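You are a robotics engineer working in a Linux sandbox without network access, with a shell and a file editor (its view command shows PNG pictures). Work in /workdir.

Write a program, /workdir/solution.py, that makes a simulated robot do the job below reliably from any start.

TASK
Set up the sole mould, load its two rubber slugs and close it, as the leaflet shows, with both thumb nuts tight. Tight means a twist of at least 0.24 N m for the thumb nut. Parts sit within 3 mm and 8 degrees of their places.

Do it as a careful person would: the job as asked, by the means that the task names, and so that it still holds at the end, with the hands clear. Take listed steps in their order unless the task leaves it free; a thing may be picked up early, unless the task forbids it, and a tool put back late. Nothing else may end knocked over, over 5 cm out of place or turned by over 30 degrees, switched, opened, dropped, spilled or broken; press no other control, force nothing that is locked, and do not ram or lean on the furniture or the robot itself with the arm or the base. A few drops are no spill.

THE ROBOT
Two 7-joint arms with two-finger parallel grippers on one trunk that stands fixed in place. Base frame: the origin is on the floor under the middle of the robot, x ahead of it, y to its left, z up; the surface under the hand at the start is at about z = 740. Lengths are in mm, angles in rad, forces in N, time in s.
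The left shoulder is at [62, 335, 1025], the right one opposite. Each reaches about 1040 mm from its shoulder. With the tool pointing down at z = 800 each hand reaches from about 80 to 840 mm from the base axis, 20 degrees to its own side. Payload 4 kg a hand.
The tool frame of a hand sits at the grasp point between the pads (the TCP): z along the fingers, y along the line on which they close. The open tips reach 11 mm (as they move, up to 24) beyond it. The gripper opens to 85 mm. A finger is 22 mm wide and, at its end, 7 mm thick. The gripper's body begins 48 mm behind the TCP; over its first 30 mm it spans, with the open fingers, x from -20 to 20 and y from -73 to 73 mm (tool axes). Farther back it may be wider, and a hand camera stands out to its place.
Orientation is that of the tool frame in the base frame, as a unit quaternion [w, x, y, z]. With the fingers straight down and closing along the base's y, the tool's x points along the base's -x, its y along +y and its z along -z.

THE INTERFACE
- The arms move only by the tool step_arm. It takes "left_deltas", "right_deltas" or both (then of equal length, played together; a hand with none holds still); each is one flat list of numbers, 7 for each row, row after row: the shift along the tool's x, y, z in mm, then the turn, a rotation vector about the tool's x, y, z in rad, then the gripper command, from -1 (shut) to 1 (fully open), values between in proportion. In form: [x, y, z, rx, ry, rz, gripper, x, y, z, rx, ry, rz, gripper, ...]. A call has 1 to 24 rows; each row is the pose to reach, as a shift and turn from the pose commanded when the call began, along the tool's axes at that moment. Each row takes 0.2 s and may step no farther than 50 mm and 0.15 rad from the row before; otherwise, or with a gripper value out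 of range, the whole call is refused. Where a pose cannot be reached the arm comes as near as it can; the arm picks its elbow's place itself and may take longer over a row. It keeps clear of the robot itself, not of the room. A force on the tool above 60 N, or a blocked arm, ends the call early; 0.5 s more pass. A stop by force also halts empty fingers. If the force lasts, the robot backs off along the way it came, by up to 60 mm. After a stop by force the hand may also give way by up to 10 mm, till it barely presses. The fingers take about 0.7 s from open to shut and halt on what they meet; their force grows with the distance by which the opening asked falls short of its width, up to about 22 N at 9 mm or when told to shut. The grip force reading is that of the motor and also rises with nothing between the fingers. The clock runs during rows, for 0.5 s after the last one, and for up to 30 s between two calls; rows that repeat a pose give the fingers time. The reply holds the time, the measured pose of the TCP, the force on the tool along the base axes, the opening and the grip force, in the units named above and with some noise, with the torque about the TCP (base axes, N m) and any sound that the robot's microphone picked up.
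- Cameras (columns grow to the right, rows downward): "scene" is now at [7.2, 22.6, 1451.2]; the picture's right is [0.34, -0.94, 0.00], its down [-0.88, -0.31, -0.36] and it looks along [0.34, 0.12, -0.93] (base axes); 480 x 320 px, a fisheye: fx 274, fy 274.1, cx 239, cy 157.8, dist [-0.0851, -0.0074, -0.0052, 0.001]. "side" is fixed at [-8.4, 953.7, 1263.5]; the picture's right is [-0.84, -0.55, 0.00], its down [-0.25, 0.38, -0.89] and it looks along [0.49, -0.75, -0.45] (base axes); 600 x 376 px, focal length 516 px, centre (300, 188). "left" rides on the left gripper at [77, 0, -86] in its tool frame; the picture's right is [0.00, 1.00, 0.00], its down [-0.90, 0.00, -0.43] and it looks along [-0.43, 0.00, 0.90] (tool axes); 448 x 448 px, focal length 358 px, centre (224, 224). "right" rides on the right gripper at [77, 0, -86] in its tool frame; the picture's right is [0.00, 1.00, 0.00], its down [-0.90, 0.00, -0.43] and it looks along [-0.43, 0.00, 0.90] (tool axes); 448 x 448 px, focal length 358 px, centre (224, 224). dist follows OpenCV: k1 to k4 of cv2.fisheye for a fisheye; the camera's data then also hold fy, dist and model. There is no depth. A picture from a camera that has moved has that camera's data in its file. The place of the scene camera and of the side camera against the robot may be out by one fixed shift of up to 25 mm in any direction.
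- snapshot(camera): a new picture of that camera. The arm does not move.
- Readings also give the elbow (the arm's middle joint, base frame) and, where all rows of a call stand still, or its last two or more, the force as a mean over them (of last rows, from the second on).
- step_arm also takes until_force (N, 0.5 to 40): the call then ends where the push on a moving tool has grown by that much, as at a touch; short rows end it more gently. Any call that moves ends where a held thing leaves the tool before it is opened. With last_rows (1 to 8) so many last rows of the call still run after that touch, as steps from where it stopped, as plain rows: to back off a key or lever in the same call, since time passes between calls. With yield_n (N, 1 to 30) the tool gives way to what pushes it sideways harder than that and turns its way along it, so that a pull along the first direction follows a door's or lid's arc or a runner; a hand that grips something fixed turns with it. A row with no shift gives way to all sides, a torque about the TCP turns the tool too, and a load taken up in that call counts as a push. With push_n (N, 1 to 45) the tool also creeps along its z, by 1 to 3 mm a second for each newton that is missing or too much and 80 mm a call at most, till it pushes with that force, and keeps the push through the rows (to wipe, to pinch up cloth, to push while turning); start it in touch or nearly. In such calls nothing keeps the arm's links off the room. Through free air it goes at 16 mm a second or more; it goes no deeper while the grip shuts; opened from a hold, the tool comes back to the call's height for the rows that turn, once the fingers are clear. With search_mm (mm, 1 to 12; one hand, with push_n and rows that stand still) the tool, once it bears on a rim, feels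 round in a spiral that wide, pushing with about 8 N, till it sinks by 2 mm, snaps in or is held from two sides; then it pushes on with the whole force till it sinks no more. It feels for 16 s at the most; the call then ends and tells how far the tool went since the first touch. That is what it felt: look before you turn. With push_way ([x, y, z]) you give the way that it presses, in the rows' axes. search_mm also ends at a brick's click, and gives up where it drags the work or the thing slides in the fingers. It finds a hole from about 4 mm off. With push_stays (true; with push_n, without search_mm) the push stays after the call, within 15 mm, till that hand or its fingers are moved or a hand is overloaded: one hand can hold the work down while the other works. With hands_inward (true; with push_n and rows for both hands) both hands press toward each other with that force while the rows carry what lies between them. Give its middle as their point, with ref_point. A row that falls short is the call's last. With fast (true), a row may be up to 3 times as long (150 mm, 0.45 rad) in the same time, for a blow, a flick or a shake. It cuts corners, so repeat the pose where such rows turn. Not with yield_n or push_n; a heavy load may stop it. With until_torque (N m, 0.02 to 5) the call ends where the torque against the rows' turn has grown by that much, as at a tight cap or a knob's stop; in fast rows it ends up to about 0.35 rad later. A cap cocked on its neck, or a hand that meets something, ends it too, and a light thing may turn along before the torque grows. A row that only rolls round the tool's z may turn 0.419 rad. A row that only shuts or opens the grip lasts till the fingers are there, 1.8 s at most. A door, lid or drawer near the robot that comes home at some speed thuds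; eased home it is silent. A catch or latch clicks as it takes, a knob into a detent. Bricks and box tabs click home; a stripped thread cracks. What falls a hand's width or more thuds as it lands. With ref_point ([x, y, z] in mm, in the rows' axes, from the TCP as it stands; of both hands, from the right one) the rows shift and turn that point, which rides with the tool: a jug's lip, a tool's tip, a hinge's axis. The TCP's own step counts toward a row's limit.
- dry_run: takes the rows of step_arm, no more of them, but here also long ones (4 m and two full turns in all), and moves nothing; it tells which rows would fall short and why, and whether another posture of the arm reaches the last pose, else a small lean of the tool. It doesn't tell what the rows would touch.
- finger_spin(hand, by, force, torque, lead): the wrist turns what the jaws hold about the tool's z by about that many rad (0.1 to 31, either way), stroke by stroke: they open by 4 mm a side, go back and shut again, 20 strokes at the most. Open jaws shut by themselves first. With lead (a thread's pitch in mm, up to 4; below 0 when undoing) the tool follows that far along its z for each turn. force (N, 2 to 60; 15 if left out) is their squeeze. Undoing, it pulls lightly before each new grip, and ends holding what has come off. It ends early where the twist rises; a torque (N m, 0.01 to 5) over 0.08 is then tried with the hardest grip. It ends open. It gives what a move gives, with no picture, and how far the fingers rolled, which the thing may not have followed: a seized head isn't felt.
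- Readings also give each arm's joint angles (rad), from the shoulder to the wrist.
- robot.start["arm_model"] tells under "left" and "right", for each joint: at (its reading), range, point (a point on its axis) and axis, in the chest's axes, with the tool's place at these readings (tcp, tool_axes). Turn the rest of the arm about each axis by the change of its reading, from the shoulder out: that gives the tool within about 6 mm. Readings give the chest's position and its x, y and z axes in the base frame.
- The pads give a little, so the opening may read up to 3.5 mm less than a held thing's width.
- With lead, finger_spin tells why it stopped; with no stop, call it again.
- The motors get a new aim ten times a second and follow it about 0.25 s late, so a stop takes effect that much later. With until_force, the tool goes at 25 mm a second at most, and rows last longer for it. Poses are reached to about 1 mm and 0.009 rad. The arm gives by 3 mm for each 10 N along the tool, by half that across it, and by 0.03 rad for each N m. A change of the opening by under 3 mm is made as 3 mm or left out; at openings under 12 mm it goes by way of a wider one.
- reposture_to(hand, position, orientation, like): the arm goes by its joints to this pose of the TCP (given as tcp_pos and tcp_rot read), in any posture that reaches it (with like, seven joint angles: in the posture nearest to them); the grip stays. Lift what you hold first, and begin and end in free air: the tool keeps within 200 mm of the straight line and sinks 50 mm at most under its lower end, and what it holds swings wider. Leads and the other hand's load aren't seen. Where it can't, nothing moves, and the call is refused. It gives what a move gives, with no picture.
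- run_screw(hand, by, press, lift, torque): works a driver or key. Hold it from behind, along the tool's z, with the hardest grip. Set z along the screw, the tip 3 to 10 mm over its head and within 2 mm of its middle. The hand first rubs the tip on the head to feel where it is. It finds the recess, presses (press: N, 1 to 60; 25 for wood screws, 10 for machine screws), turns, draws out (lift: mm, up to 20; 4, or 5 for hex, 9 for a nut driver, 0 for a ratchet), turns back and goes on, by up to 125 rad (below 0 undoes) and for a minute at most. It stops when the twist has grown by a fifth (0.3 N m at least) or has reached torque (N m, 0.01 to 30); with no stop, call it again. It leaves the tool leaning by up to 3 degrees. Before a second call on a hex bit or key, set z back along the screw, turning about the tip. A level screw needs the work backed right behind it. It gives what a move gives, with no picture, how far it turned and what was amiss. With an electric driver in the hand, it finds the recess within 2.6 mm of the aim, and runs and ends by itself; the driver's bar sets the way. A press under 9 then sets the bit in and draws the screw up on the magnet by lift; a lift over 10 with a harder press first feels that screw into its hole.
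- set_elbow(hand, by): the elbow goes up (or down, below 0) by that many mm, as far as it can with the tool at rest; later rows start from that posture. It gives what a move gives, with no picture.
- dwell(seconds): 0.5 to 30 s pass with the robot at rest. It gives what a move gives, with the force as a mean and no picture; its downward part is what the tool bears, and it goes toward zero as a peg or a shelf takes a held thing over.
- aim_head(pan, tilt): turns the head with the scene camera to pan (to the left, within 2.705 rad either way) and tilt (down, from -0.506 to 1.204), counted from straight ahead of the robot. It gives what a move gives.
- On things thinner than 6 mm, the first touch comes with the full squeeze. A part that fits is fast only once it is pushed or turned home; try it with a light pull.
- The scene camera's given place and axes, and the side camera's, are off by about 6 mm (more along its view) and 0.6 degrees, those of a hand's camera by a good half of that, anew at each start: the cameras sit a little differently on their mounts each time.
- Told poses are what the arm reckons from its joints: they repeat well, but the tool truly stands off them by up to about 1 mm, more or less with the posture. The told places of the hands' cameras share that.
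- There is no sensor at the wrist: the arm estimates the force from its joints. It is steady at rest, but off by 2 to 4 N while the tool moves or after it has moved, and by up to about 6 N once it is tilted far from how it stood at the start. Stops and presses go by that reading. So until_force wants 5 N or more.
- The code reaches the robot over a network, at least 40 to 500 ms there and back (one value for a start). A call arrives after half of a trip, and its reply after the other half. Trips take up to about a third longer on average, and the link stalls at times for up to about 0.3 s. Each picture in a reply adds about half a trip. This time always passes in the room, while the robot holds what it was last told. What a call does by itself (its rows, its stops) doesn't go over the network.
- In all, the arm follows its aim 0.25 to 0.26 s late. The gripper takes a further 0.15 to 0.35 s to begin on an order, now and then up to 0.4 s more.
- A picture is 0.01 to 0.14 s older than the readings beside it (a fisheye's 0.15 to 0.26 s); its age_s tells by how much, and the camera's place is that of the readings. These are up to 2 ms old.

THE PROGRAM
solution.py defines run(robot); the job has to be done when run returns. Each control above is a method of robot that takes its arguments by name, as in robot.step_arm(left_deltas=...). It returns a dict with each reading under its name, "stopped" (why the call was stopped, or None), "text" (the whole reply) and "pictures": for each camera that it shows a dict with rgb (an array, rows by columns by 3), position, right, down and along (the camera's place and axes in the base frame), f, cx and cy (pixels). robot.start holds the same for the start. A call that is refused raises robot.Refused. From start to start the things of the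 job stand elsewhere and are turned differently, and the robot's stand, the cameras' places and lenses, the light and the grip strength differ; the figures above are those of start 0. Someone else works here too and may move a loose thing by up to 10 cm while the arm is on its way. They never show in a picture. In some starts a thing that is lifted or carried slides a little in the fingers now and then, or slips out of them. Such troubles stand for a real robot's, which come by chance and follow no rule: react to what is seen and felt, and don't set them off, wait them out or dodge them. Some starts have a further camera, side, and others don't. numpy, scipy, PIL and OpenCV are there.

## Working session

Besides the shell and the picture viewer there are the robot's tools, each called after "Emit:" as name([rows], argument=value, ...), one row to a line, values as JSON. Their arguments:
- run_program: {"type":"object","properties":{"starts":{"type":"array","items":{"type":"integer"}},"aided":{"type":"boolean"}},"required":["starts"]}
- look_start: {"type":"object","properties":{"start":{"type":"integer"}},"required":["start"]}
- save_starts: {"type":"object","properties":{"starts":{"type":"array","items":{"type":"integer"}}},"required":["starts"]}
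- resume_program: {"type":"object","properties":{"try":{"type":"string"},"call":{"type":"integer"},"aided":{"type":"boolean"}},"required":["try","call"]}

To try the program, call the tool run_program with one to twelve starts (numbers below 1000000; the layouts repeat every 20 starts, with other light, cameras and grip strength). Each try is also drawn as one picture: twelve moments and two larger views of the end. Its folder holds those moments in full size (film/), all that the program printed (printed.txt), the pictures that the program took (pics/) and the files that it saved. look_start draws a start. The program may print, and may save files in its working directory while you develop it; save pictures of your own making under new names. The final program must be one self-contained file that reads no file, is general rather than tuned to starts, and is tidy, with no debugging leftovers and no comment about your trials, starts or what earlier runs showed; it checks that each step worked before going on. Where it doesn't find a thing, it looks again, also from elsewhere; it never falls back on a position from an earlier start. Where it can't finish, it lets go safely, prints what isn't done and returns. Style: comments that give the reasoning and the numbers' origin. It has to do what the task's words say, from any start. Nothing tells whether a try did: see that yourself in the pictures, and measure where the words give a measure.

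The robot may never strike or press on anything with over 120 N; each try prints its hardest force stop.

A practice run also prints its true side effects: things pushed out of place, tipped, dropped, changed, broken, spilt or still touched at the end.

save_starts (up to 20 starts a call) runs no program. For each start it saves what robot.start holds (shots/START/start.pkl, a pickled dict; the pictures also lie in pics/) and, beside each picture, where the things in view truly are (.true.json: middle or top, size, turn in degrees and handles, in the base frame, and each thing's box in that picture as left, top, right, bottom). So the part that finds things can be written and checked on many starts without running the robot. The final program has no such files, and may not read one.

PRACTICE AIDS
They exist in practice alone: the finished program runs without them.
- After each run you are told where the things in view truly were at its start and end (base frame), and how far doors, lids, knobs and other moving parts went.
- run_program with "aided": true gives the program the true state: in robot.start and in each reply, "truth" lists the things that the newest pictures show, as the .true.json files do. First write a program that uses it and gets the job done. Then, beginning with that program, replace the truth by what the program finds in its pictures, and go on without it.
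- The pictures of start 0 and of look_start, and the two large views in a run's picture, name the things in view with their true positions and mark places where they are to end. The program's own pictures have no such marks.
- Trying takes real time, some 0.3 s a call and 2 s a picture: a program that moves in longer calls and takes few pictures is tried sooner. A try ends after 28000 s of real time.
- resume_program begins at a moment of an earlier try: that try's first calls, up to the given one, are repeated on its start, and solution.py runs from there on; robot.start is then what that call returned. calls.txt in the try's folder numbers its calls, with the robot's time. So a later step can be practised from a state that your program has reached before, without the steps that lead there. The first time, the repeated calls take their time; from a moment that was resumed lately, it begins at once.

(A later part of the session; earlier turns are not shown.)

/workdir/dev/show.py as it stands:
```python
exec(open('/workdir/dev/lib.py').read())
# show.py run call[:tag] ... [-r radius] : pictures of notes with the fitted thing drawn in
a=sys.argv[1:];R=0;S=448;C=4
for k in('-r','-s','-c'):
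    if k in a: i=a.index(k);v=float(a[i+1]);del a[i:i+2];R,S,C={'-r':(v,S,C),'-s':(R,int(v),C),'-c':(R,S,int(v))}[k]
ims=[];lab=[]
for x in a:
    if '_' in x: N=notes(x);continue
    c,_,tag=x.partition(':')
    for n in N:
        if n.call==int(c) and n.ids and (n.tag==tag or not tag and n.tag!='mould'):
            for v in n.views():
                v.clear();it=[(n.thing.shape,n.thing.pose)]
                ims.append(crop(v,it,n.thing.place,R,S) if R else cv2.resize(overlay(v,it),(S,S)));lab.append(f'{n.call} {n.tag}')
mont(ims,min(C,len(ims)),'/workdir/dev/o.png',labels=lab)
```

Emit:
run_program(starts=[200,201,203,206,209,212,215,218], aided=true)

```text
start 200: the program ran to its end; ended at 687 s after 290 calls; force stops 0; side effects: none; picture: runs/021_start200/film.png
truly, at the start (base frame, mm): guide pin middle [575.0, 26.0, 778.0], turned -90.0 degrees; guide pin middle [575.0, -38.0, 778.0], turned -90.0 degrees; guide pin middle [575.0, -102.0, 778.0], turned -90.0 degrees; guide pin middle [575.0, -166.0, 778.0], turned -90.0 degrees; core pin middle [315.0, 152.0, 752.0], turned 12.0 degrees; core pin middle [442.0, -261.0, 752.0], turned 88.0 degrees; core pin middle [520.0, -102.0, 761.0], turned -90.0 degrees; core pin middle [503.0, -166.0, 761.0], turned 116.0 degrees; heel tread plate middle [447.0, 15.0, 754.0], turned -90.0 degrees; size insert middle [383.0, -36.0, 754.0], turned 167.0 degrees; toe tread plate middle [448.0, -153.0, 754.0], turned -90.0 degrees; rubber slug middle [325.0, 196.0, 747.0], turned -110.0 degrees; rubber slug middle [356.0, 138.0, 747.0], turned -167.0 degrees; red cavity half middle [328.0, 447.0, 762.0], turned -90.0 degrees; silver cavity half middle [412.0, 496.0, 762.0], turned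 -89.0 degrees; mould lid middle [525.0, 498.0, 778.0], turned -89.0 degrees
truly, at the end (base frame, mm): guide pin middle [530.0, 294.0, 777.0], turned -67.0 degrees; guide pin middle [575.0, -38.0, 778.0], turned -90.0 degrees; guide pin middle [575.0, -102.0, 778.0], turned -90.0 degrees; guide pin middle [444.0, 161.0, 769.0], turned -161.0 degrees; core pin middle [315.0, 152.0, 752.0], turned 12.0 degrees; core pin middle [442.0, -261.0, 752.0], turned 88.0 degrees; core pin middle [520.0, -102.0, 761.0], turned -90.0 degrees; core pin middle [503.0, -166.0, 761.0], turned 116.0 degrees; heel tread plate middle [490.0, 265.0, 769.0], turned -90.0 degrees; size insert middle [490.0, 220.0, 769.0], turned -90.0 degrees; toe tread plate middle [490.0, 175.0, 769.0], turned -90.0 degrees; rubber slug middle [325.0, 196.0, 747.0], turned -110.0 degrees; rubber slug middle [356.0, 138.0, 747.0], turned -167.0 degrees; red cavity half middle [328.0, 447.0, 762.0], turned -90.0 degrees; silver cavity half middle [412.0, 496.0, 762.0], turned -89.0 degrees; mould lid middle [525.0, 498.0, 778.0], turned -89.0 degrees
the toe plate left the fingers; trying again
the guide pin left the fingers; trying again
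the guide pin left the fingers; trying again
no grip is free on the guide pin; trying again
no grip is free on the guide pin; trying again
no grip is free on the guide pin; trying again
no grip is free on the guide pin; trying again
no grip is free on the guide pin; trying again
no grip is free on the guide pin; trying again
no grip is free on the guide pin; trying again
Not done: parts.

start 201: the program ran to its end; ended at 1201 s after 480 calls; force stops 0; side effects: none; picture: runs/021_start201/film.png
truly, at the start (base frame, mm): guide pin middle [575.0, 76.0, 778.0], turned -90.0 degrees; guide pin middle [575.0, 12.0, 778.0], turned -90.0 degrees; guide pin middle [575.0, -52.0, 778.0], turned -90.0 degrees; guide pin middle [575.0, -116.0, 778.0], turned -90.0 degrees; core pin middle [302.0, 72.0, 761.0], turned -88.0 degrees; core pin middle [759.0, 0.0, 752.0], turned 171.0 degrees; core pin middle [520.0, -52.0, 761.0], turned -90.0 degrees; core pin middle [520.0, -116.0, 761.0], turned -90.0 degrees; heel tread plate middle [364.0, 62.0, 754.0], turned 12.0 degrees; size insert middle [460.0, 35.0, 754.0], turned 30.0 degrees; toe tread plate middle [448.0, -103.0, 754.0], turned -90.0 degrees; rubber slug middle [602.0, 210.0, 747.0], turned -8.0 degrees; rubber slug middle [372.0, 197.0, 747.0], turned -1.0 degrees; red cavity half middle [367.0, 604.0, 762.0], turned 97.0 degrees; silver cavity half middle [445.0, 557.0, 762.0], turned -91.0 degrees; mould lid middle [558.0, 555.0, 778.0], turned -91.0 degrees
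truly, at the end (base frame, mm): guide pin middle [530.0, 344.0, 777.0], turned -88.0 degrees; guide pin middle [539.0, 124.0, 762.0], turned -163.0 degrees; guide pin middle [559.0, 120.0, 753.0], turned 13.0 degrees; guide pin middle [575.0, -116.0, 778.0], turned -90.0 degrees; core pin middle [302.0, 72.0, 761.0], turned -88.0 degrees; core pin middle [759.0, 0.0, 752.0], turned 171.0 degrees; core pin middle [520.0, -52.0, 761.0], turned -90.0 degrees; core pin middle [520.0, -116.0, 761.0], turned -90.0 degrees; heel tread plate middle [490.0, 316.0, 769.0], turned -90.0 degrees; size insert middle [489.0, 271.0, 769.0], turned -90.0 degrees; toe tread plate middle [491.0, 225.0, 769.0], turned -90.0 degrees; rubber slug middle [602.0, 210.0, 747.0], turned -8.0 degrees; rubber slug middle [372.0, 197.0, 747.0], turned -1.0 degrees; red cavity half middle [367.0, 604.0, 762.0], turned 97.0 degrees; silver cavity half middle [445.0, 557.0, 762.0], turned -91.0 degrees; mould lid middle [558.0, 555.0, 778.0], turned -91.0 degrees
the heel plate left the fingers; trying again
the toe plate left the fingers; trying again
the guide pin left the fingers; trying again
the guide pin left the fingers; trying again
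Giving up: a guide pin is nowhere to be seen.
Not done: parts.

start 203: the program ran to its end; ended at 959 s after 360 calls; force stops 0; side effects: none; picture: runs/021_start203/film.png
truly, at the start (base frame, mm): guide pin middle [575.0, -124.0, 778.0], turned -90.0 degrees; guide pin middle [575.0, -188.0, 778.0], turned -90.0 degrees; guide pin middle [575.0, -252.0, 778.0], turned -90.0 degrees; guide pin middle [575.0, -316.0, 778.0], turned -90.0 degrees; core pin middle [588.0, 36.0, 752.0], turned -86.0 degrees; core pin middle [520.0, -379.0, 752.0], turned -150.0 degrees; core pin middle [499.0, -291.0, 761.0], turned -47.0 degrees; core pin middle [520.0, -316.0, 761.0], turned -90.0 degrees; heel tread plate middle [447.0, -135.0, 754.0], turned -90.0 degrees; size insert middle [448.0, -217.0, 754.0], turned -90.0 degrees; toe tread plate middle [448.0, -303.0, 754.0], turned -90.0 degrees; rubber slug middle [588.0, -23.0, 747.0], turned -168.0 degrees; rubber slug middle [328.0, -271.0, 756.0], turned -23.0 degrees; red cavity half middle [324.0, 357.0, 762.0], turned -91.0 degrees; silver cavity half middle [409.0, 355.0, 762.0], turned -91.0 degrees; mould lid middle [556.0, 430.0, 777.0], turned -116.0 degrees
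truly, at the end (base frame, mm): guide pin middle [575.0, -124.0, 778.0], turned -90.0 degrees; guide pin middle [575.0, -188.0, 778.0], turned -90.0 degrees; guide pin middle [575.0, -252.0, 778.0], turned -90.0 degrees; guide pin middle [575.0, -316.0, 778.0], turned -90.0 degrees; core pin middle [588.0, 36.0, 752.0], turned -86.0 degrees; core pin middle [499.0, -291.0, 761.0], turned -47.0 degrees; heel tread plate middle [484.0, 85.0, 779.0], turned -90.0 degrees; size insert middle [490.0, 70.0, 769.0], turned -90.0 degrees; toe tread plate middle [448.0, -303.0, 754.0], turned -90.0 degrees; rubber slug middle [588.0, -23.0, 747.0], turned -168.0 degrees; rubber slug middle [328.0, -271.0, 756.0], turned -23.0 degrees; red cavity half middle [324.0, 357.0, 762.0], turned -91.0 degrees; silver cavity half middle [409.0, 355.0, 762.0], turned -91.0 degrees; mould lid middle [556.0, 430.0, 777.0], turned -116.0 degrees; clamp collar middle [349.0, -181.0, 754.0], turned -108.0 degrees; clamp collar middle [560.0, -87.0, 754.0], turned 178.0 degrees
the size insert left the fingers; trying again
the heel plate left the fingers; trying again
a size insert has left its place
the size insert is not where it was; trying again
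Giving up: a size insert is nowhere to be seen.
Not done: parts.

start 206: the program ran to its end; ended at 1454 s after 600 calls; force stops 0; side effects: none; picture: runs/021_start206/film.png
truly, at the start (base frame, mm): guide pin middle [575.0, 76.0, 778.0], turned -90.0 degrees; guide pin middle [575.0, 12.0, 778.0], turned -90.0 degrees; guide pin middle [575.0, -52.0, 778.0], turned -90.0 degrees; guide pin middle [575.0, -116.0, 778.0], turned -90.0 degrees; core pin middle [362.0, -18.0, 761.0], turned -16.0 degrees; core pin middle [697.0, -207.0, 752.0], turned -120.0 degrees; core pin middle [520.0, -52.0, 761.0], turned -90.0 degrees; core pin middle [520.0, -116.0, 761.0], turned -90.0 degrees; heel tread plate middle [725.0, -95.0, 745.0], turned -95.0 degrees; size insert middle [468.0, -20.0, 754.0], turned -66.0 degrees; toe tread plate middle [448.0, -103.0, 754.0], turned -90.0 degrees; rubber slug middle [351.0, 297.0, 747.0], turned -46.0 degrees; rubber slug middle [478.0, -208.0, 747.0], turned -43.0 degrees; red cavity half middle [356.0, 539.0, 762.0], turned -87.0 degrees; silver cavity half middle [439.0, 559.0, 762.0], turned -86.0 degrees; mould lid middle [590.0, 611.0, 776.0], turned 90.0 degrees
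truly, at the end (base frame, mm): guide pin middle [530.0, 344.0, 777.0], turned -96.0 degrees; guide pin middle [530.0, 196.0, 777.0], turned -85.0 degrees; guide pin middle [431.0, 93.0, 754.0], turned 178.0 degrees; guide pin middle [450.0, 196.0, 777.0], turned -97.0 degrees; core pin middle [362.0, -18.0, 761.0], turned -16.0 degrees; core pin middle [520.0, -52.0, 761.0], turned -90.0 degrees; heel tread plate middle [490.0, 316.0, 769.0], turned -90.0 degrees; size insert middle [489.0, 270.0, 769.0], turned -90.0 degrees; toe tread plate middle [491.0, 225.0, 769.0], turned -90.0 degrees; rubber slug middle [351.0, 297.0, 747.0], turned -46.0 degrees; rubber slug middle [478.0, -208.0, 747.0], turned -43.0 degrees; red cavity half middle [356.0, 539.0, 762.0], turned -87.0 degrees; silver cavity half middle [439.0, 559.0, 762.0], turned -86.0 degrees; mould lid middle [590.0, 611.0, 776.0], turned 90.0 degrees; clamp collar middle [603.0, 154.0, 745.0], turned -154.0 degrees; clamp collar middle [293.0, 245.0, 745.0], turned 167.0 degrees
the size insert left the fingers; trying again
the guide pin left the fingers; trying again
the guide pin left the fingers; trying again
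the guide pin left the fingers; trying again
the guide pin is not where it was; trying again
the guide pin is not where it was; trying again
Giving up: a guide pin is nowhere to be seen.
Not done: parts.

start 209: the program ran to its end; ended at 1241 s after 518 calls; force stops 0; side effects: none; picture: runs/021_start209/film.png
truly, at the start (base frame, mm): guide pin middle [575.0, 26.0, 778.0], turned -90.0 degrees; guide pin middle [575.0, -38.0, 778.0], turned -90.0 degrees; guide pin middle [575.0, -102.0, 778.0], turned -90.0 degrees; guide pin middle [575.0, -166.0, 778.0], turned -90.0 degrees; core pin middle [599.0, 188.0, 752.0], turned -9.0 degrees; core pin middle [569.0, 78.0, 745.0], turned 0.0 degrees; core pin middle [520.0, -102.0, 761.0], turned -90.0 degrees; core pin middle [520.0, -166.0, 761.0], turned -90.0 degrees; heel tread plate middle [312.0, 64.0, 754.0], turned -114.0 degrees; size insert middle [461.0, -89.0, 754.0], turned -76.0 degrees; toe tread plate middle [448.0, -153.0, 754.0], turned -90.0 degrees; rubber slug middle [625.0, 128.0, 747.0], turned 83.0 degrees; rubber slug middle [354.0, 157.0, 747.0], turned 171.0 degrees; red cavity half middle [324.0, 413.0, 762.0], turned 81.0 degrees; silver cavity half middle [425.0, 510.0, 762.0], turned -90.0 degrees; mould lid middle [536.0, 591.0, 777.0], turned -80.0 degrees
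truly, at the end (base frame, mm): guide pin middle [530.0, 294.0, 777.0], turned -88.0 degrees; guide pin middle [530.0, 146.0, 777.0], turned -87.0 degrees; guide pin middle [450.0, 146.0, 777.0], turned -88.0 degrees; guide pin middle [511.0, -28.0, 762.0], turned -118.0 degrees; core pin middle [599.0, 188.0, 752.0], turned -9.0 degrees; heel tread plate middle [489.0, 265.0, 769.0], turned -90.0 degrees; size insert middle [489.0, 220.0, 769.0], turned -90.0 degrees; toe tread plate middle [490.0, 175.0, 769.0], turned -90.0 degrees; rubber slug middle [625.0, 128.0, 747.0], turned 83.0 degrees; rubber slug middle [354.0, 157.0, 747.0], turned 171.0 degrees; red cavity half middle [324.0, 413.0, 762.0], turned 81.0 degrees; silver cavity half middle [425.0, 510.0, 762.0], turned -90.0 degrees; mould lid middle [536.0, 591.0, 777.0], turned -80.0 degrees; clamp collar middle [380.0, -211.0, 751.0], turned -4.0 degrees; clamp collar middle [389.0, 104.0, 745.0], turned -151.0 degrees; thumb nut middle [368.0, -13.0, 757.0], turned -26.0 degrees
the size insert left the fingers; trying again
the fingers did not get round the size insert; trying again
the heel plate left the fingers; trying again
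the toe plate left the fingers; trying again
the guide pin left the fingers; trying again
the guide pin is not where it was; trying again
Giving up: a guide pin is nowhere to be seen.
Not done: parts.

start 212: the program ran to its end; ended at 1166 s after 475 calls; force stops 0; side effects: none; picture: runs/021_start212/film.png
truly, at the start (base frame, mm): guide pin middle [625.0, 76.0, 778.0], turned -90.0 degrees; guide pin middle [625.0, 12.0, 778.0], turned -90.0 degrees; guide pin middle [625.0, -52.0, 778.0], turned -90.0 degrees; guide pin middle [625.0, -116.0, 778.0], turned -90.0 degrees; core pin middle [399.0, 213.0, 752.0], turned -165.0 degrees; core pin middle [772.0, -131.0, 752.0], turned -140.0 degrees; core pin middle [570.0, -52.0, 761.0], turned -90.0 degrees; core pin middle [570.0, -116.0, 761.0], turned -90.0 degrees; heel tread plate middle [362.0, -14.0, 754.0], turned -166.0 degrees; size insert middle [498.0, -17.0, 754.0], turned -90.0 degrees; toe tread plate middle [498.0, -103.0, 754.0], turned -90.0 degrees; rubber slug middle [600.0, -225.0, 747.0], turned 102.0 degrees; rubber slug middle [370.0, 84.0, 756.0], turned -77.0 degrees; red cavity half middle [364.0, 503.0, 762.0], turned -92.0 degrees; silver cavity half middle [470.0, 514.0, 762.0], turned -113.0 degrees; mould lid middle [653.0, 616.0, 772.0], turned -91.0 degrees
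truly, at the end (base frame, mm): guide pin middle [651.0, 204.0, 745.0], turned -96.0 degrees; guide pin middle [691.0, 113.0, 745.0], turned 166.0 degrees; guide pin middle [580.0, 196.0, 777.0], turned -96.0 degrees; guide pin middle [500.0, 196.0, 777.0], turned -86.0 degrees; core pin middle [399.0, 213.0, 752.0], turned -165.0 degrees; core pin middle [772.0, -131.0, 752.0], turned -140.0 degrees; core pin middle [570.0, -52.0, 761.0], turned -90.0 degrees; heel tread plate middle [540.0, 315.0, 769.0], turned -90.0 degrees; size insert middle [539.0, 270.0, 769.0], turned -90.0 degrees; toe tread plate middle [541.0, 224.0, 769.0], turned -90.0 degrees; rubber slug middle [600.0, -225.0, 747.0], turned 102.0 degrees; rubber slug middle [370.0, 84.0, 756.0], turned -77.0 degrees; red cavity half middle [364.0, 503.0, 762.0], turned -92.0 degrees; silver cavity half middle [470.0, 514.0, 762.0], turned -113.0 degrees; mould lid middle [653.0, 616.0, 772.0], turned -91.0 degrees; clamp collar middle [510.0, -241.0, 745.0], turned 163.0 degrees
the size insert left the fingers; trying again
the guide pin left the fingers; trying again
the guide pin left the fingers; trying again
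the guide pin left the fingers; trying again
the guide pin is not where it was; trying again
Giving up: a guide pin is nowhere to be seen.
Not done: parts.

start 215: the program ran to its end; ended at 1539 s after 583 calls; force stops 0; side effects: none; picture: runs/021_start215/film.png
truly, at the start (base frame, mm): guide pin middle [575.0, -24.0, 778.0], turned -90.0 degrees; guide pin middle [575.0, -88.0, 778.0], turned -90.0 degrees; guide pin middle [575.0, -152.0, 778.0], turned -90.0 degrees; guide pin middle [575.0, -216.0, 778.0], turned -90.0 degrees; core pin middle [287.0, 65.0, 752.0], turned -27.0 degrees; core pin middle [276.0, -128.0, 745.0], turned 92.0 degrees; core pin middle [520.0, -152.0, 761.0], turned -90.0 degrees; core pin middle [520.0, -216.0, 761.0], turned -90.0 degrees; heel tread plate middle [366.0, -333.0, 745.0], turned -146.0 degrees; size insert middle [448.0, -117.0, 754.0], turned -90.0 degrees; toe tread plate middle [448.0, -203.0, 754.0], turned -90.0 degrees; rubber slug middle [321.0, -213.0, 756.0], turned -139.0 degrees; rubber slug middle [335.0, 86.0, 747.0], turned 104.0 degrees; red cavity half middle [339.0, 386.0, 762.0], turned 79.0 degrees; silver cavity half middle [453.0, 450.0, 762.0], turned -88.0 degrees; mould lid middle [556.0, 529.0, 778.0], turned 93.0 degrees
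truly, at the end (base frame, mm): guide pin middle [523.0, 12.0, 754.0], turned -112.0 degrees; guide pin middle [575.0, -88.0, 778.0], turned -90.0 degrees; guide pin middle [575.0, -152.0, 778.0], turned -90.0 degrees; guide pin middle [575.0, -216.0, 778.0], turned -90.0 degrees; core pin middle [287.0, 65.0, 752.0], turned -27.0 degrees; core pin middle [276.0, -128.0, 745.0], turned 92.0 degrees; core pin middle [520.0, -152.0, 761.0], turned -90.0 degrees; core pin middle [520.0, -216.0, 761.0], turned -90.0 degrees; heel tread plate middle [490.0, 216.0, 769.0], turned -90.0 degrees; size insert middle [490.0, 170.0, 769.0], turned -90.0 degrees; toe tread plate middle [491.0, 125.0, 769.0], turned -90.0 degrees; rubber slug middle [321.0, -213.0, 756.0], turned -139.0 degrees; rubber slug middle [335.0, 86.0, 747.0], turned 104.0 degrees; red cavity half middle [339.0, 386.0, 762.0], turned 79.0 degrees; silver cavity half middle [453.0, 450.0, 762.0], turned -88.0 degrees; mould lid middle [556.0, 529.0, 778.0], turned 93.0 degrees
the size insert left the fingers; trying again
the size insert is not where it was; trying again
the size insert is not where it was; trying again
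the heel plate left the fingers; trying again
the guide pin left the fingers; trying again
Giving up: a guide pin is nowhere to be seen.
Not done: parts.

start 218: the program ran to its end; ended at 1009 s after 416 calls; force stops 0; side effects: none; picture: runs/021_start218/film.png
truly, at the start (base frame, mm): guide pin middle [525.0, 26.0, 778.0], turned -90.0 degrees; guide pin middle [525.0, -38.0, 778.0], turned -90.0 degrees; guide pin middle [525.0, -102.0, 778.0], turned -90.0 degrees; guide pin middle [525.0, -166.0, 778.0], turned -90.0 degrees; core pin middle [293.0, 292.0, 752.0], turned 138.0 degrees; core pin middle [672.0, -245.0, 752.0], turned 91.0 degrees; core pin middle [470.0, -102.0, 761.0], turned -90.0 degrees; core pin middle [470.0, -166.0, 761.0], turned -90.0 degrees; heel tread plate middle [407.0, -278.0, 745.0], turned 140.0 degrees; size insert middle [354.0, -48.0, 754.0], turned -8.0 degrees; toe tread plate middle [398.0, -153.0, 754.0], turned -90.0 degrees; rubber slug middle [541.0, -220.0, 753.0], turned 173.0 degrees; rubber slug middle [426.0, 2.0, 756.0], turned 108.0 degrees; red cavity half middle [268.0, 559.0, 762.0], turned 95.0 degrees; silver cavity half middle [368.0, 495.0, 762.0], turned 95.0 degrees; mould lid middle [493.0, 532.0, 778.0], turned -98.0 degrees
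truly, at the end (base frame, mm): guide pin middle [480.0, 146.0, 777.0], turned -92.0 degrees; guide pin middle [513.0, 84.0, 745.0], turned -99.0 degrees; guide pin middle [525.0, -102.0, 778.0], turned -90.0 degrees; guide pin middle [525.0, -166.0, 778.0], turned -90.0 degrees; core pin middle [293.0, 292.0, 752.0], turned 138.0 degrees; heel tread plate middle [439.0, 266.0, 769.0], turned -90.0 degrees; size insert middle [440.0, 220.0, 769.0], turned -90.0 degrees; toe tread plate middle [440.0, 175.0, 769.0], turned -90.0 degrees; rubber slug middle [541.0, -220.0, 753.0], turned 173.0 degrees; rubber slug middle [427.0, 3.0, 756.0], turned 108.0 degrees; red cavity half middle [268.0, 559.0, 762.0], turned 95.0 degrees; silver cavity half middle [368.0, 495.0, 762.0], turned 95.0 degrees; mould lid middle [493.0, 532.0, 778.0], turned -98.0 degrees; clamp collar middle [325.0, -102.0, 754.0], turned -90.0 degrees; clamp collar middle [291.0, -187.0, 754.0], turned 126.0 degrees; thumb nut middle [286.0, 129.0, 748.0], turned -121.0 degrees
the heel plate left the fingers; trying again
the toe plate left the fingers; trying again
the guide pin left the fingers; trying again
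Giving up: a guide pin is nowhere to be seen.
Not done: parts.
```

```bash
cd /workdir; for s in 200 201 206 209 212 215 218; do echo "== $s"; awk '/INJECT what=guide/{f=1} f' runs/021_start$s/log.txt | grep -E "INJECT|TROUBLE|measure guide|cand guide|plan|seated guide pin.*t1[0-9][0-9]" | sed 's/ ratings=.*//; s/ last=.*//; s/ moved=.*//; s/guide pin //; s/text=//' | cut -d' ' -f1,3- | awk '$2!="plan" || /p[1-9]/' | awk '!($2=="measure" && /t0 tru/)' | cut -c1-90 | head -22; done
```

```text
== 200
156 INJECT what=at=[551.7 160.5 836.4] k=6 of=13
159 TROUBLE the left the fingers
169 cand s0.66 [540.8 235.9 768.9] t90
174 measure s0.63 [540.5 236.5 768.9] t90 tru[-0.52 -0.51 -0.1]t90 joint=0.67
176 plan left c7.4 p55 o6 seat[530.0 294.0]
178 measure s0.72 [540.5 236.9 768.9] t90 tru[-0.49 -0.12 -0.09]t90 joint=0.69
178 plan left c7.1 p55 o6 seat[530.0 294.0]
206 INJECT what=at=[474.5 83.2 893.4] k=11 of=18
209 TROUBLE the left the fingers
221 cand s0.66 [444.0 161.9 768.9] t90
225 measure s0.60 [443.7 161.2 766.8] t88 tru[-0.27 0.15 -2.2]t90 joint=0.56
229 measure s0.60 [444.1 161.2 766.7] t89 tru[0.06 0.16 -2.3]t90 joint=0.58
229 TROUBLE no grip is free on the guide pin
238 measure s0.60 [443.8 161.1 766.3] t88 tru[-0.22 0.12 -2.7]t90 joint=0.54
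238 TROUBLE no grip is free on the guide pin
247 measure s0.56 [443.9 161.1 766.9] t89 tru[-0.09 0.12 -2.1]t90 joint=0.57
247 TROUBLE no grip is free on the guide pin
256 measure s0.59 [443.9 161.1 767.1] t88 tru[-0.09 0.1 -1.9]t90 joint=0.55
256 TROUBLE no grip is free on the guide pin
265 measure s0.60 [443.9 161.0 766.8] t88 tru[-0.07 -0.05 -2.2]t90 joint=0.58
265 TROUBLE no grip is free on the guide pin
274 measure s0.60 [444.0 161.0 767.1] t89 tru[-0.01 0.01 -1.9]t90 joint=0.6
== 201
203 INJECT what=at=[560.1 74.1 836.8] k=4 of=11
206 TROUBLE the left the fingers
218 cand s0.55 [528.4 327.7 792.5] t13
218 cand s0.46 [541.4 126.0 755.7] t73
222 measure s0.51 [527.1 334.9 793.0] t0 joint=0.43
226 cand s0.68 [699.7 483.1 744.9] t90
226 cand s0.54 [495.3 206.9 793.0] t0
234 measure s0.02 [685.1 457.4 744.9] t90 joint=0.08
238 measure s0.07 [502.0 199.2 803.0] t0 joint=0.25
242 cand s0.45 [492.2 226.1 800.0] t39
242 cand s0.43 [454.5 168.5 793.6] t8
242 cand s0.41 [461.0 155.3 793.1] t6
247 cand s0.52 [543.9 126.1 762.5] t74
247 cand s0.43 [660.7 66.7 787.1] t30
251 measure s0.59 [544.3 126.9 760.5] t73 tru[0.29 1.9 -1.5]t73 joint=0.55
260 INJECT what=at=[557.8 41.5 836.8] k=5 of=13
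263 TROUBLE the left the fingers
274 cand s0.47 [518.4 13.9 785.2] t5
288 cand s0.42 [562.8 91.8 790.7] t10
292 cand s0.61 [490.2 258.3 803.9] t10
292 cand s0.58 [485.4 290.4 804.1] t10
296 measure s0.36 [486.0 260.0 804.3] t7 joint=0.3
== 206
207 INJECT what=at=[465.8 165.7 893.1] k=9 of=15
210 TROUBLE the left the fingers
220 cand s0.58 [449.6 172.3 765.8] t90
220 cand s0.44 [520.9 322.3 793.0] t0
225 measure s0.68 [448.8 169.3 768.9] t90 tru[-0.22 -0.65 -0.09]t90 joint=0.66
232 plan right c7.7 p55 o16 seat[450.0 197.0]
235 measure s0.84 [448.7 170.5 768.9] t90 tru[-0.26 0.47 -0.1]t90 joint=0.78
235 plan left c7.8 p55 o16 seat[450.0 197.0]
241 measure s0.80 [448.6 170.9 768.9] t90 tru[-0.39 0.85 -0.09]t90 joint=0.79
241 plan left c7.3 p55 o16 seat[450.0 197.0]
247 INJECT what=at=[447.2 182.8 855.2] k=15 of=28
250 TROUBLE the left the fingers
261 cand s0.58 [452.0 220.1 768.9] t90
265 measure s0.67 [451.9 219.8 768.9] t90 tru[-0.14 -0.25 -0.08]t90 joint=0.56
268 plan left c9.2 p90 o16 RELAY[426.0 46.0]
270 measure s0.73 [451.8 221.3 769.7] t89 tru[-0.18 1.3 0.66]t90 joint=0.72
270 plan left c8.7 p90 o16 RELAY[426.0 46.0]
272 measure s0.70 [451.6 221.2 769.7] t89 tru[-0.42 1.2 0.67]t90 joint=0.7
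272 plan left c8.0 p90 o16 RELAY[426.0 46.0]
278 INJECT what=at=[435.3 133.4 824.9] k=5 of=11
281 TROUBLE the left the fingers
286 cand s0.45 [434.3 92.7 753.9] t90
== 209
== 212
168 INJECT what=at=[613.6 144.2 836.7] k=4 of=13
171 TROUBLE the left the fingers
180 cand s0.61 [651.8 205.0 744.9] t90
180 cand s0.56 [566.2 399.8 744.9] t90
180 cand s0.55 [510.2 152.1 793.4] t8
180 cand s0.47 [541.9 364.0 803.0] t0
184 measure s0.77 [651.7 205.5 744.9] t90 tru[0.66 1.5 -0.09]t90 joint=0.7
194 INJECT what=at=[610.6 74.7 836.1] k=4 of=11
197 TROUBLE the left the fingers
206 cand s0.71 [621.6 142.7 747.3] t91
206 cand s0.45 [709.5 333.6 755.4] t107
210 measure s0.62 [620.8 141.8 745.7] t86 tru[-0.23 0.84 0.71]t90 joint=0.62
256 plan left c11.7 p35 o6 seat[500.0 345.0]
260 measure s0.69 [621.0 141.2 746.7] t90 tru[-0.01 0.24 1.7]t90 joint=0.7
260 plan left c10.9 p45 o6 seat[500.0 345.0]
265 INJECT what=at=[599.7 142.2 835.9] k=4 of=28
268 TROUBLE the left the fingers
280 cand s0.62 [691.1 114.5 744.9] t90
280 cand s0.46 [708.6 333.9 756.6] t113
285 measure s0.61 [690.4 112.5 746.4] t89 tru[-0.57 -0.51 1.4]t90 joint=0.57
288 plan left c5.5 p90 o16 RELAY[462.0 28.0]
290 measure s0.41 [651.7 207.5 744.9] t90 tru[0.67 3.5 -0.09]t90 joint=0.55
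== 215
329 INJECT what=at=[574.3 -24.0 864.3] k=3 of=13
332 TROUBLE the left the fingers
343 cand s0.55 [523.9 13.3 753.8] t90
347 measure s0.37 [521.2 12.7 753.8] t90 tru[-1.8 0.67 -0.21]t90 joint=0.43
351 cand s0.52 [448.0 62.4 793.0] t0
355 measure s0.05 [455.8 65.3 793.0] t0 joint=0.15
359 cand s0.53 [521.5 9.8 753.8] t90
359 cand s0.48 [473.2 -18.2 786.8] t9
359 cand s0.42 [472.6 -18.0 787.4] t9
363 measure s0.41 [521.7 12.3 753.8] t90 tru[-1.3 0.31 -0.21]t90 joint=0.43
368 cand s0.62 [657.0 348.9 775.8] t12
378 measure s0.48 [658.2 347.4 788.4] t13 joint=0.19
393 cand s0.46 [455.0 358.1 779.9] t90
393 cand s0.45 [465.9 184.9 800.5] t23
418 cand s0.41 [453.2 531.6 779.9] t90
437 cand s0.45 [451.9 312.9 753.9] t90
457 cand s0.44 [613.9 466.5 798.3] t16
477 cand s0.54 [673.6 393.2 744.9] t90
484 measure s0.04 [669.3 387.1 744.9] t90 joint=0.07
516 cand s0.42 [579.0 424.4 782.6] t86
544 cand s0.45 [555.8 632.5 780.2] t8
== 218
217 INJECT what=at=[515.6 28.9 845.1] k=4 of=15
220 TROUBLE the left the fingers
229 cand s0.61 [512.4 84.9 744.9] t90
233 measure s0.41 [512.8 84.6 744.9] t90 tru[-0.21 0.57 -0.1]t90 joint=0.5
237 cand s0.41 [444.8 151.9 802.4] t6
241 cand s0.44 [514.4 82.1 744.9] t90
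241 cand s0.40 [482.0 120.5 793.0] t0
245 cand s0.44 [463.5 166.1 803.0] t0
249 cand s0.65 [467.8 -38.3 785.0] t0
253 measure s0.05 [470.0 -38.0 785.0] t0 joint=0.1
257 cand s0.51 [442.7 289.6 802.9] t4
261 measure s0.28 [436.4 290.0 800.4] t8 joint=0.32
265 cand s0.43 [513.9 80.5 744.9] t90
271 cand s0.47 [517.3 -170.0 791.0] t0
271 cand s0.42 [517.1 -170.1 791.4] t1
280 cand s0.48 [777.5 140.9 779.0] t12
280 cand s0.40 [771.7 82.2 760.6] t94
336 cand s0.48 [351.1 557.6 779.9] t90
400 cand s0.52 [482.9 655.2 793.1] t16
405 measure s0.10 [491.2 649.5 792.3] t3 joint=0.26
```

```bash
cd /workdir && python3 dev/show.py 021_start200 229:measure 021_start215 347:measure 021_start218 233:measure 021_start212 290:measure 021_start201 251:measure 021_start206 286:cand -r 42 -s 330 -c 4; grep -c . runs/021_start209/log.txt; grep -E "INJECT|TROUBLE" runs/021_start209/log.txt | cut -c1-120
```

```text
170
72 178s INJECT what=size insert at=[483.4 151.6 863.7] k=9 of=15
75 182s TROUBLE text=the size insert left the fingers
100 241s TROUBLE text=the fingers did not get round the size insert
135 309s INJECT what=heel plate at=[400.3 162.0 812.2] k=6 of=13
138 313s TROUBLE text=the heel plate left the fingers
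178 400s TROUBLE text=the toe plate left the fingers
266 571s TROUBLE text=the guide pin left the fingers
307 665s TROUBLE text=the guide pin is not where it was
```

View /workdir/dev/o.png

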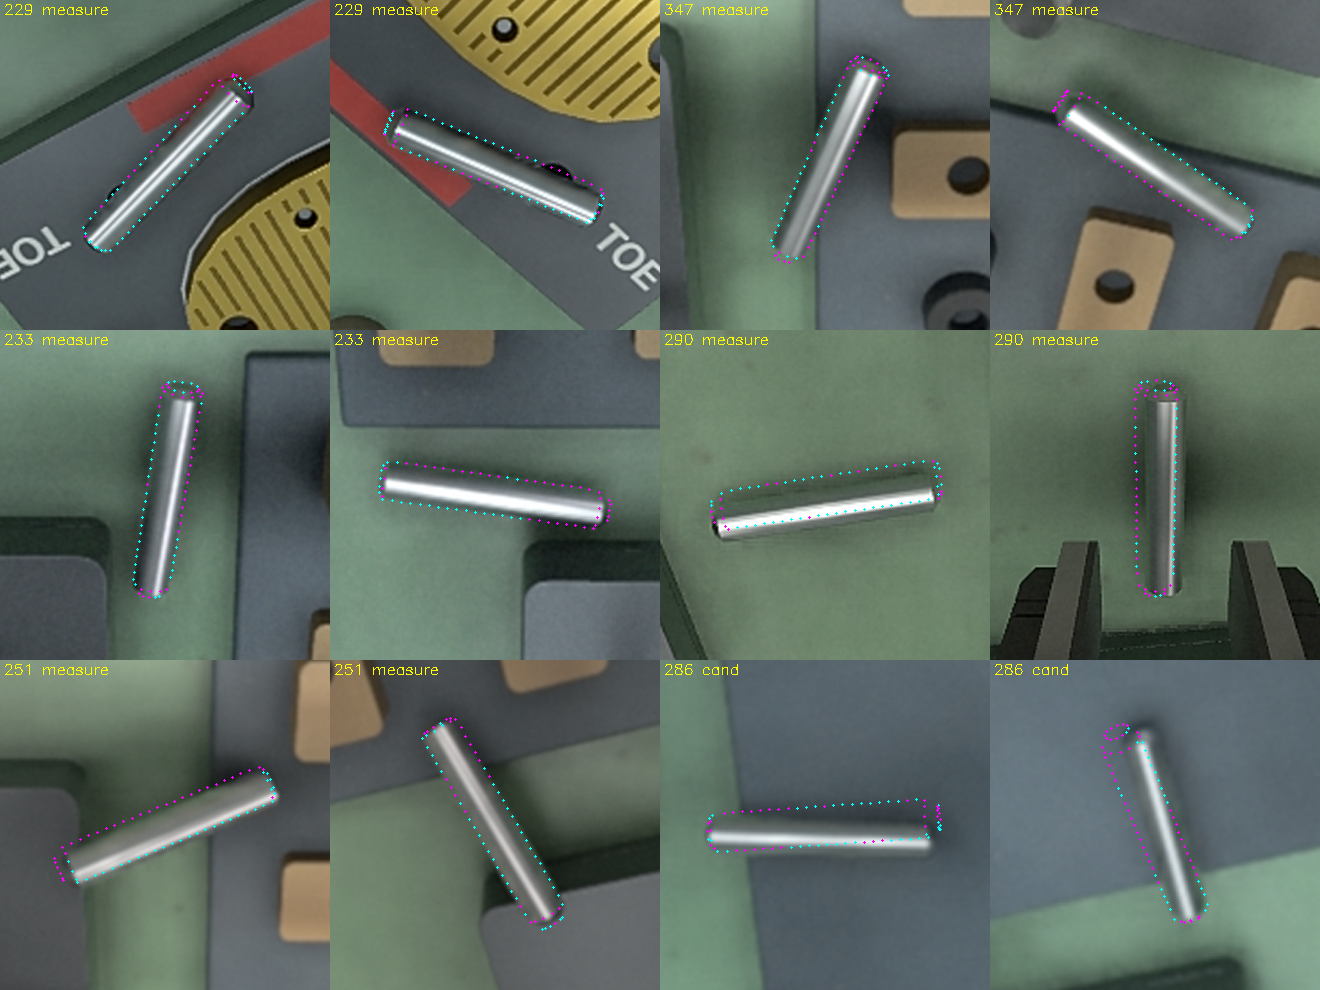

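```bash
cd /workdir; wc -l src/*.py dev/*.py | tail -80
```

```text
    45 dev/col.py
    25 dev/colstat.py
    20 dev/e1.py
    23 dev/e2.py
    22 dev/e3.py
    19 dev/e4.py
    32 dev/e5.py
    31 dev/e6.py
    39 dev/e7.py
     5 dev/ed.py
    15 dev/exp_nut.py
    14 dev/fake.py
     4 dev/g1.py
    25 dev/g2.py
     7 dev/g3.py
    50 dev/g4.py
    43 dev/geo.py
    13 dev/inject.py
    99 dev/lib.py
     3 dev/mode_g.py
     9 dev/mont.py
    17 dev/mos.py
    14 dev/probe.py
    22 dev/replay.py
    15 dev/show.py
    10 dev/slides.py
    27 dev/t.py
     9 dev/t1.py
    22 dev/t10.py
     4 dev/t11.py
    25 dev/t12.py
     9 dev/t13.py
    28 dev/t14.py
    15 dev/t15.py
    16 dev/t16.py
     6 dev/t17.py
    14 dev/t18.py
    23 dev/t19.py
     6 dev/t2.py
    36 dev/t20.py
     8 dev/t21.py
    10 dev/t22.py
    11 dev/t23.py
    11 dev/t24.py
    23 dev/t25.py
     8 dev/t26.py
    20 dev/t27.py
    10 dev/t28.py
    15 dev/t29.py
    15 dev/t3.py
    17 dev/t30.py
    18 dev/t31.py
    19 dev/t32.py
     7 dev/t33.py
     3 dev/t34.py
     9 dev/t4.py
    10 dev/t40.py
    15 dev/t41.py
    22 dev/t42.py
    14 dev/t43.py
    11 dev/t44.py
    22 dev/t45.py
    24 dev/t46.py
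    15 dev/t47.py
    14 dev/t48.py
     9 dev/t5.py
    11 dev/t6.py
    22 dev/t7.py
    17 dev/t8.py
     6 dev/t9.py
    49 dev/tail.py
    14 dev/tdisc.py
     9 dev/tries.py
     5 dev/v1.py
    17 dev/v2.py
     4 dev/v3.py
    26 dev/v4.py
     7 dev/v5.py
    25 dev/v6.py
  3584 total
```

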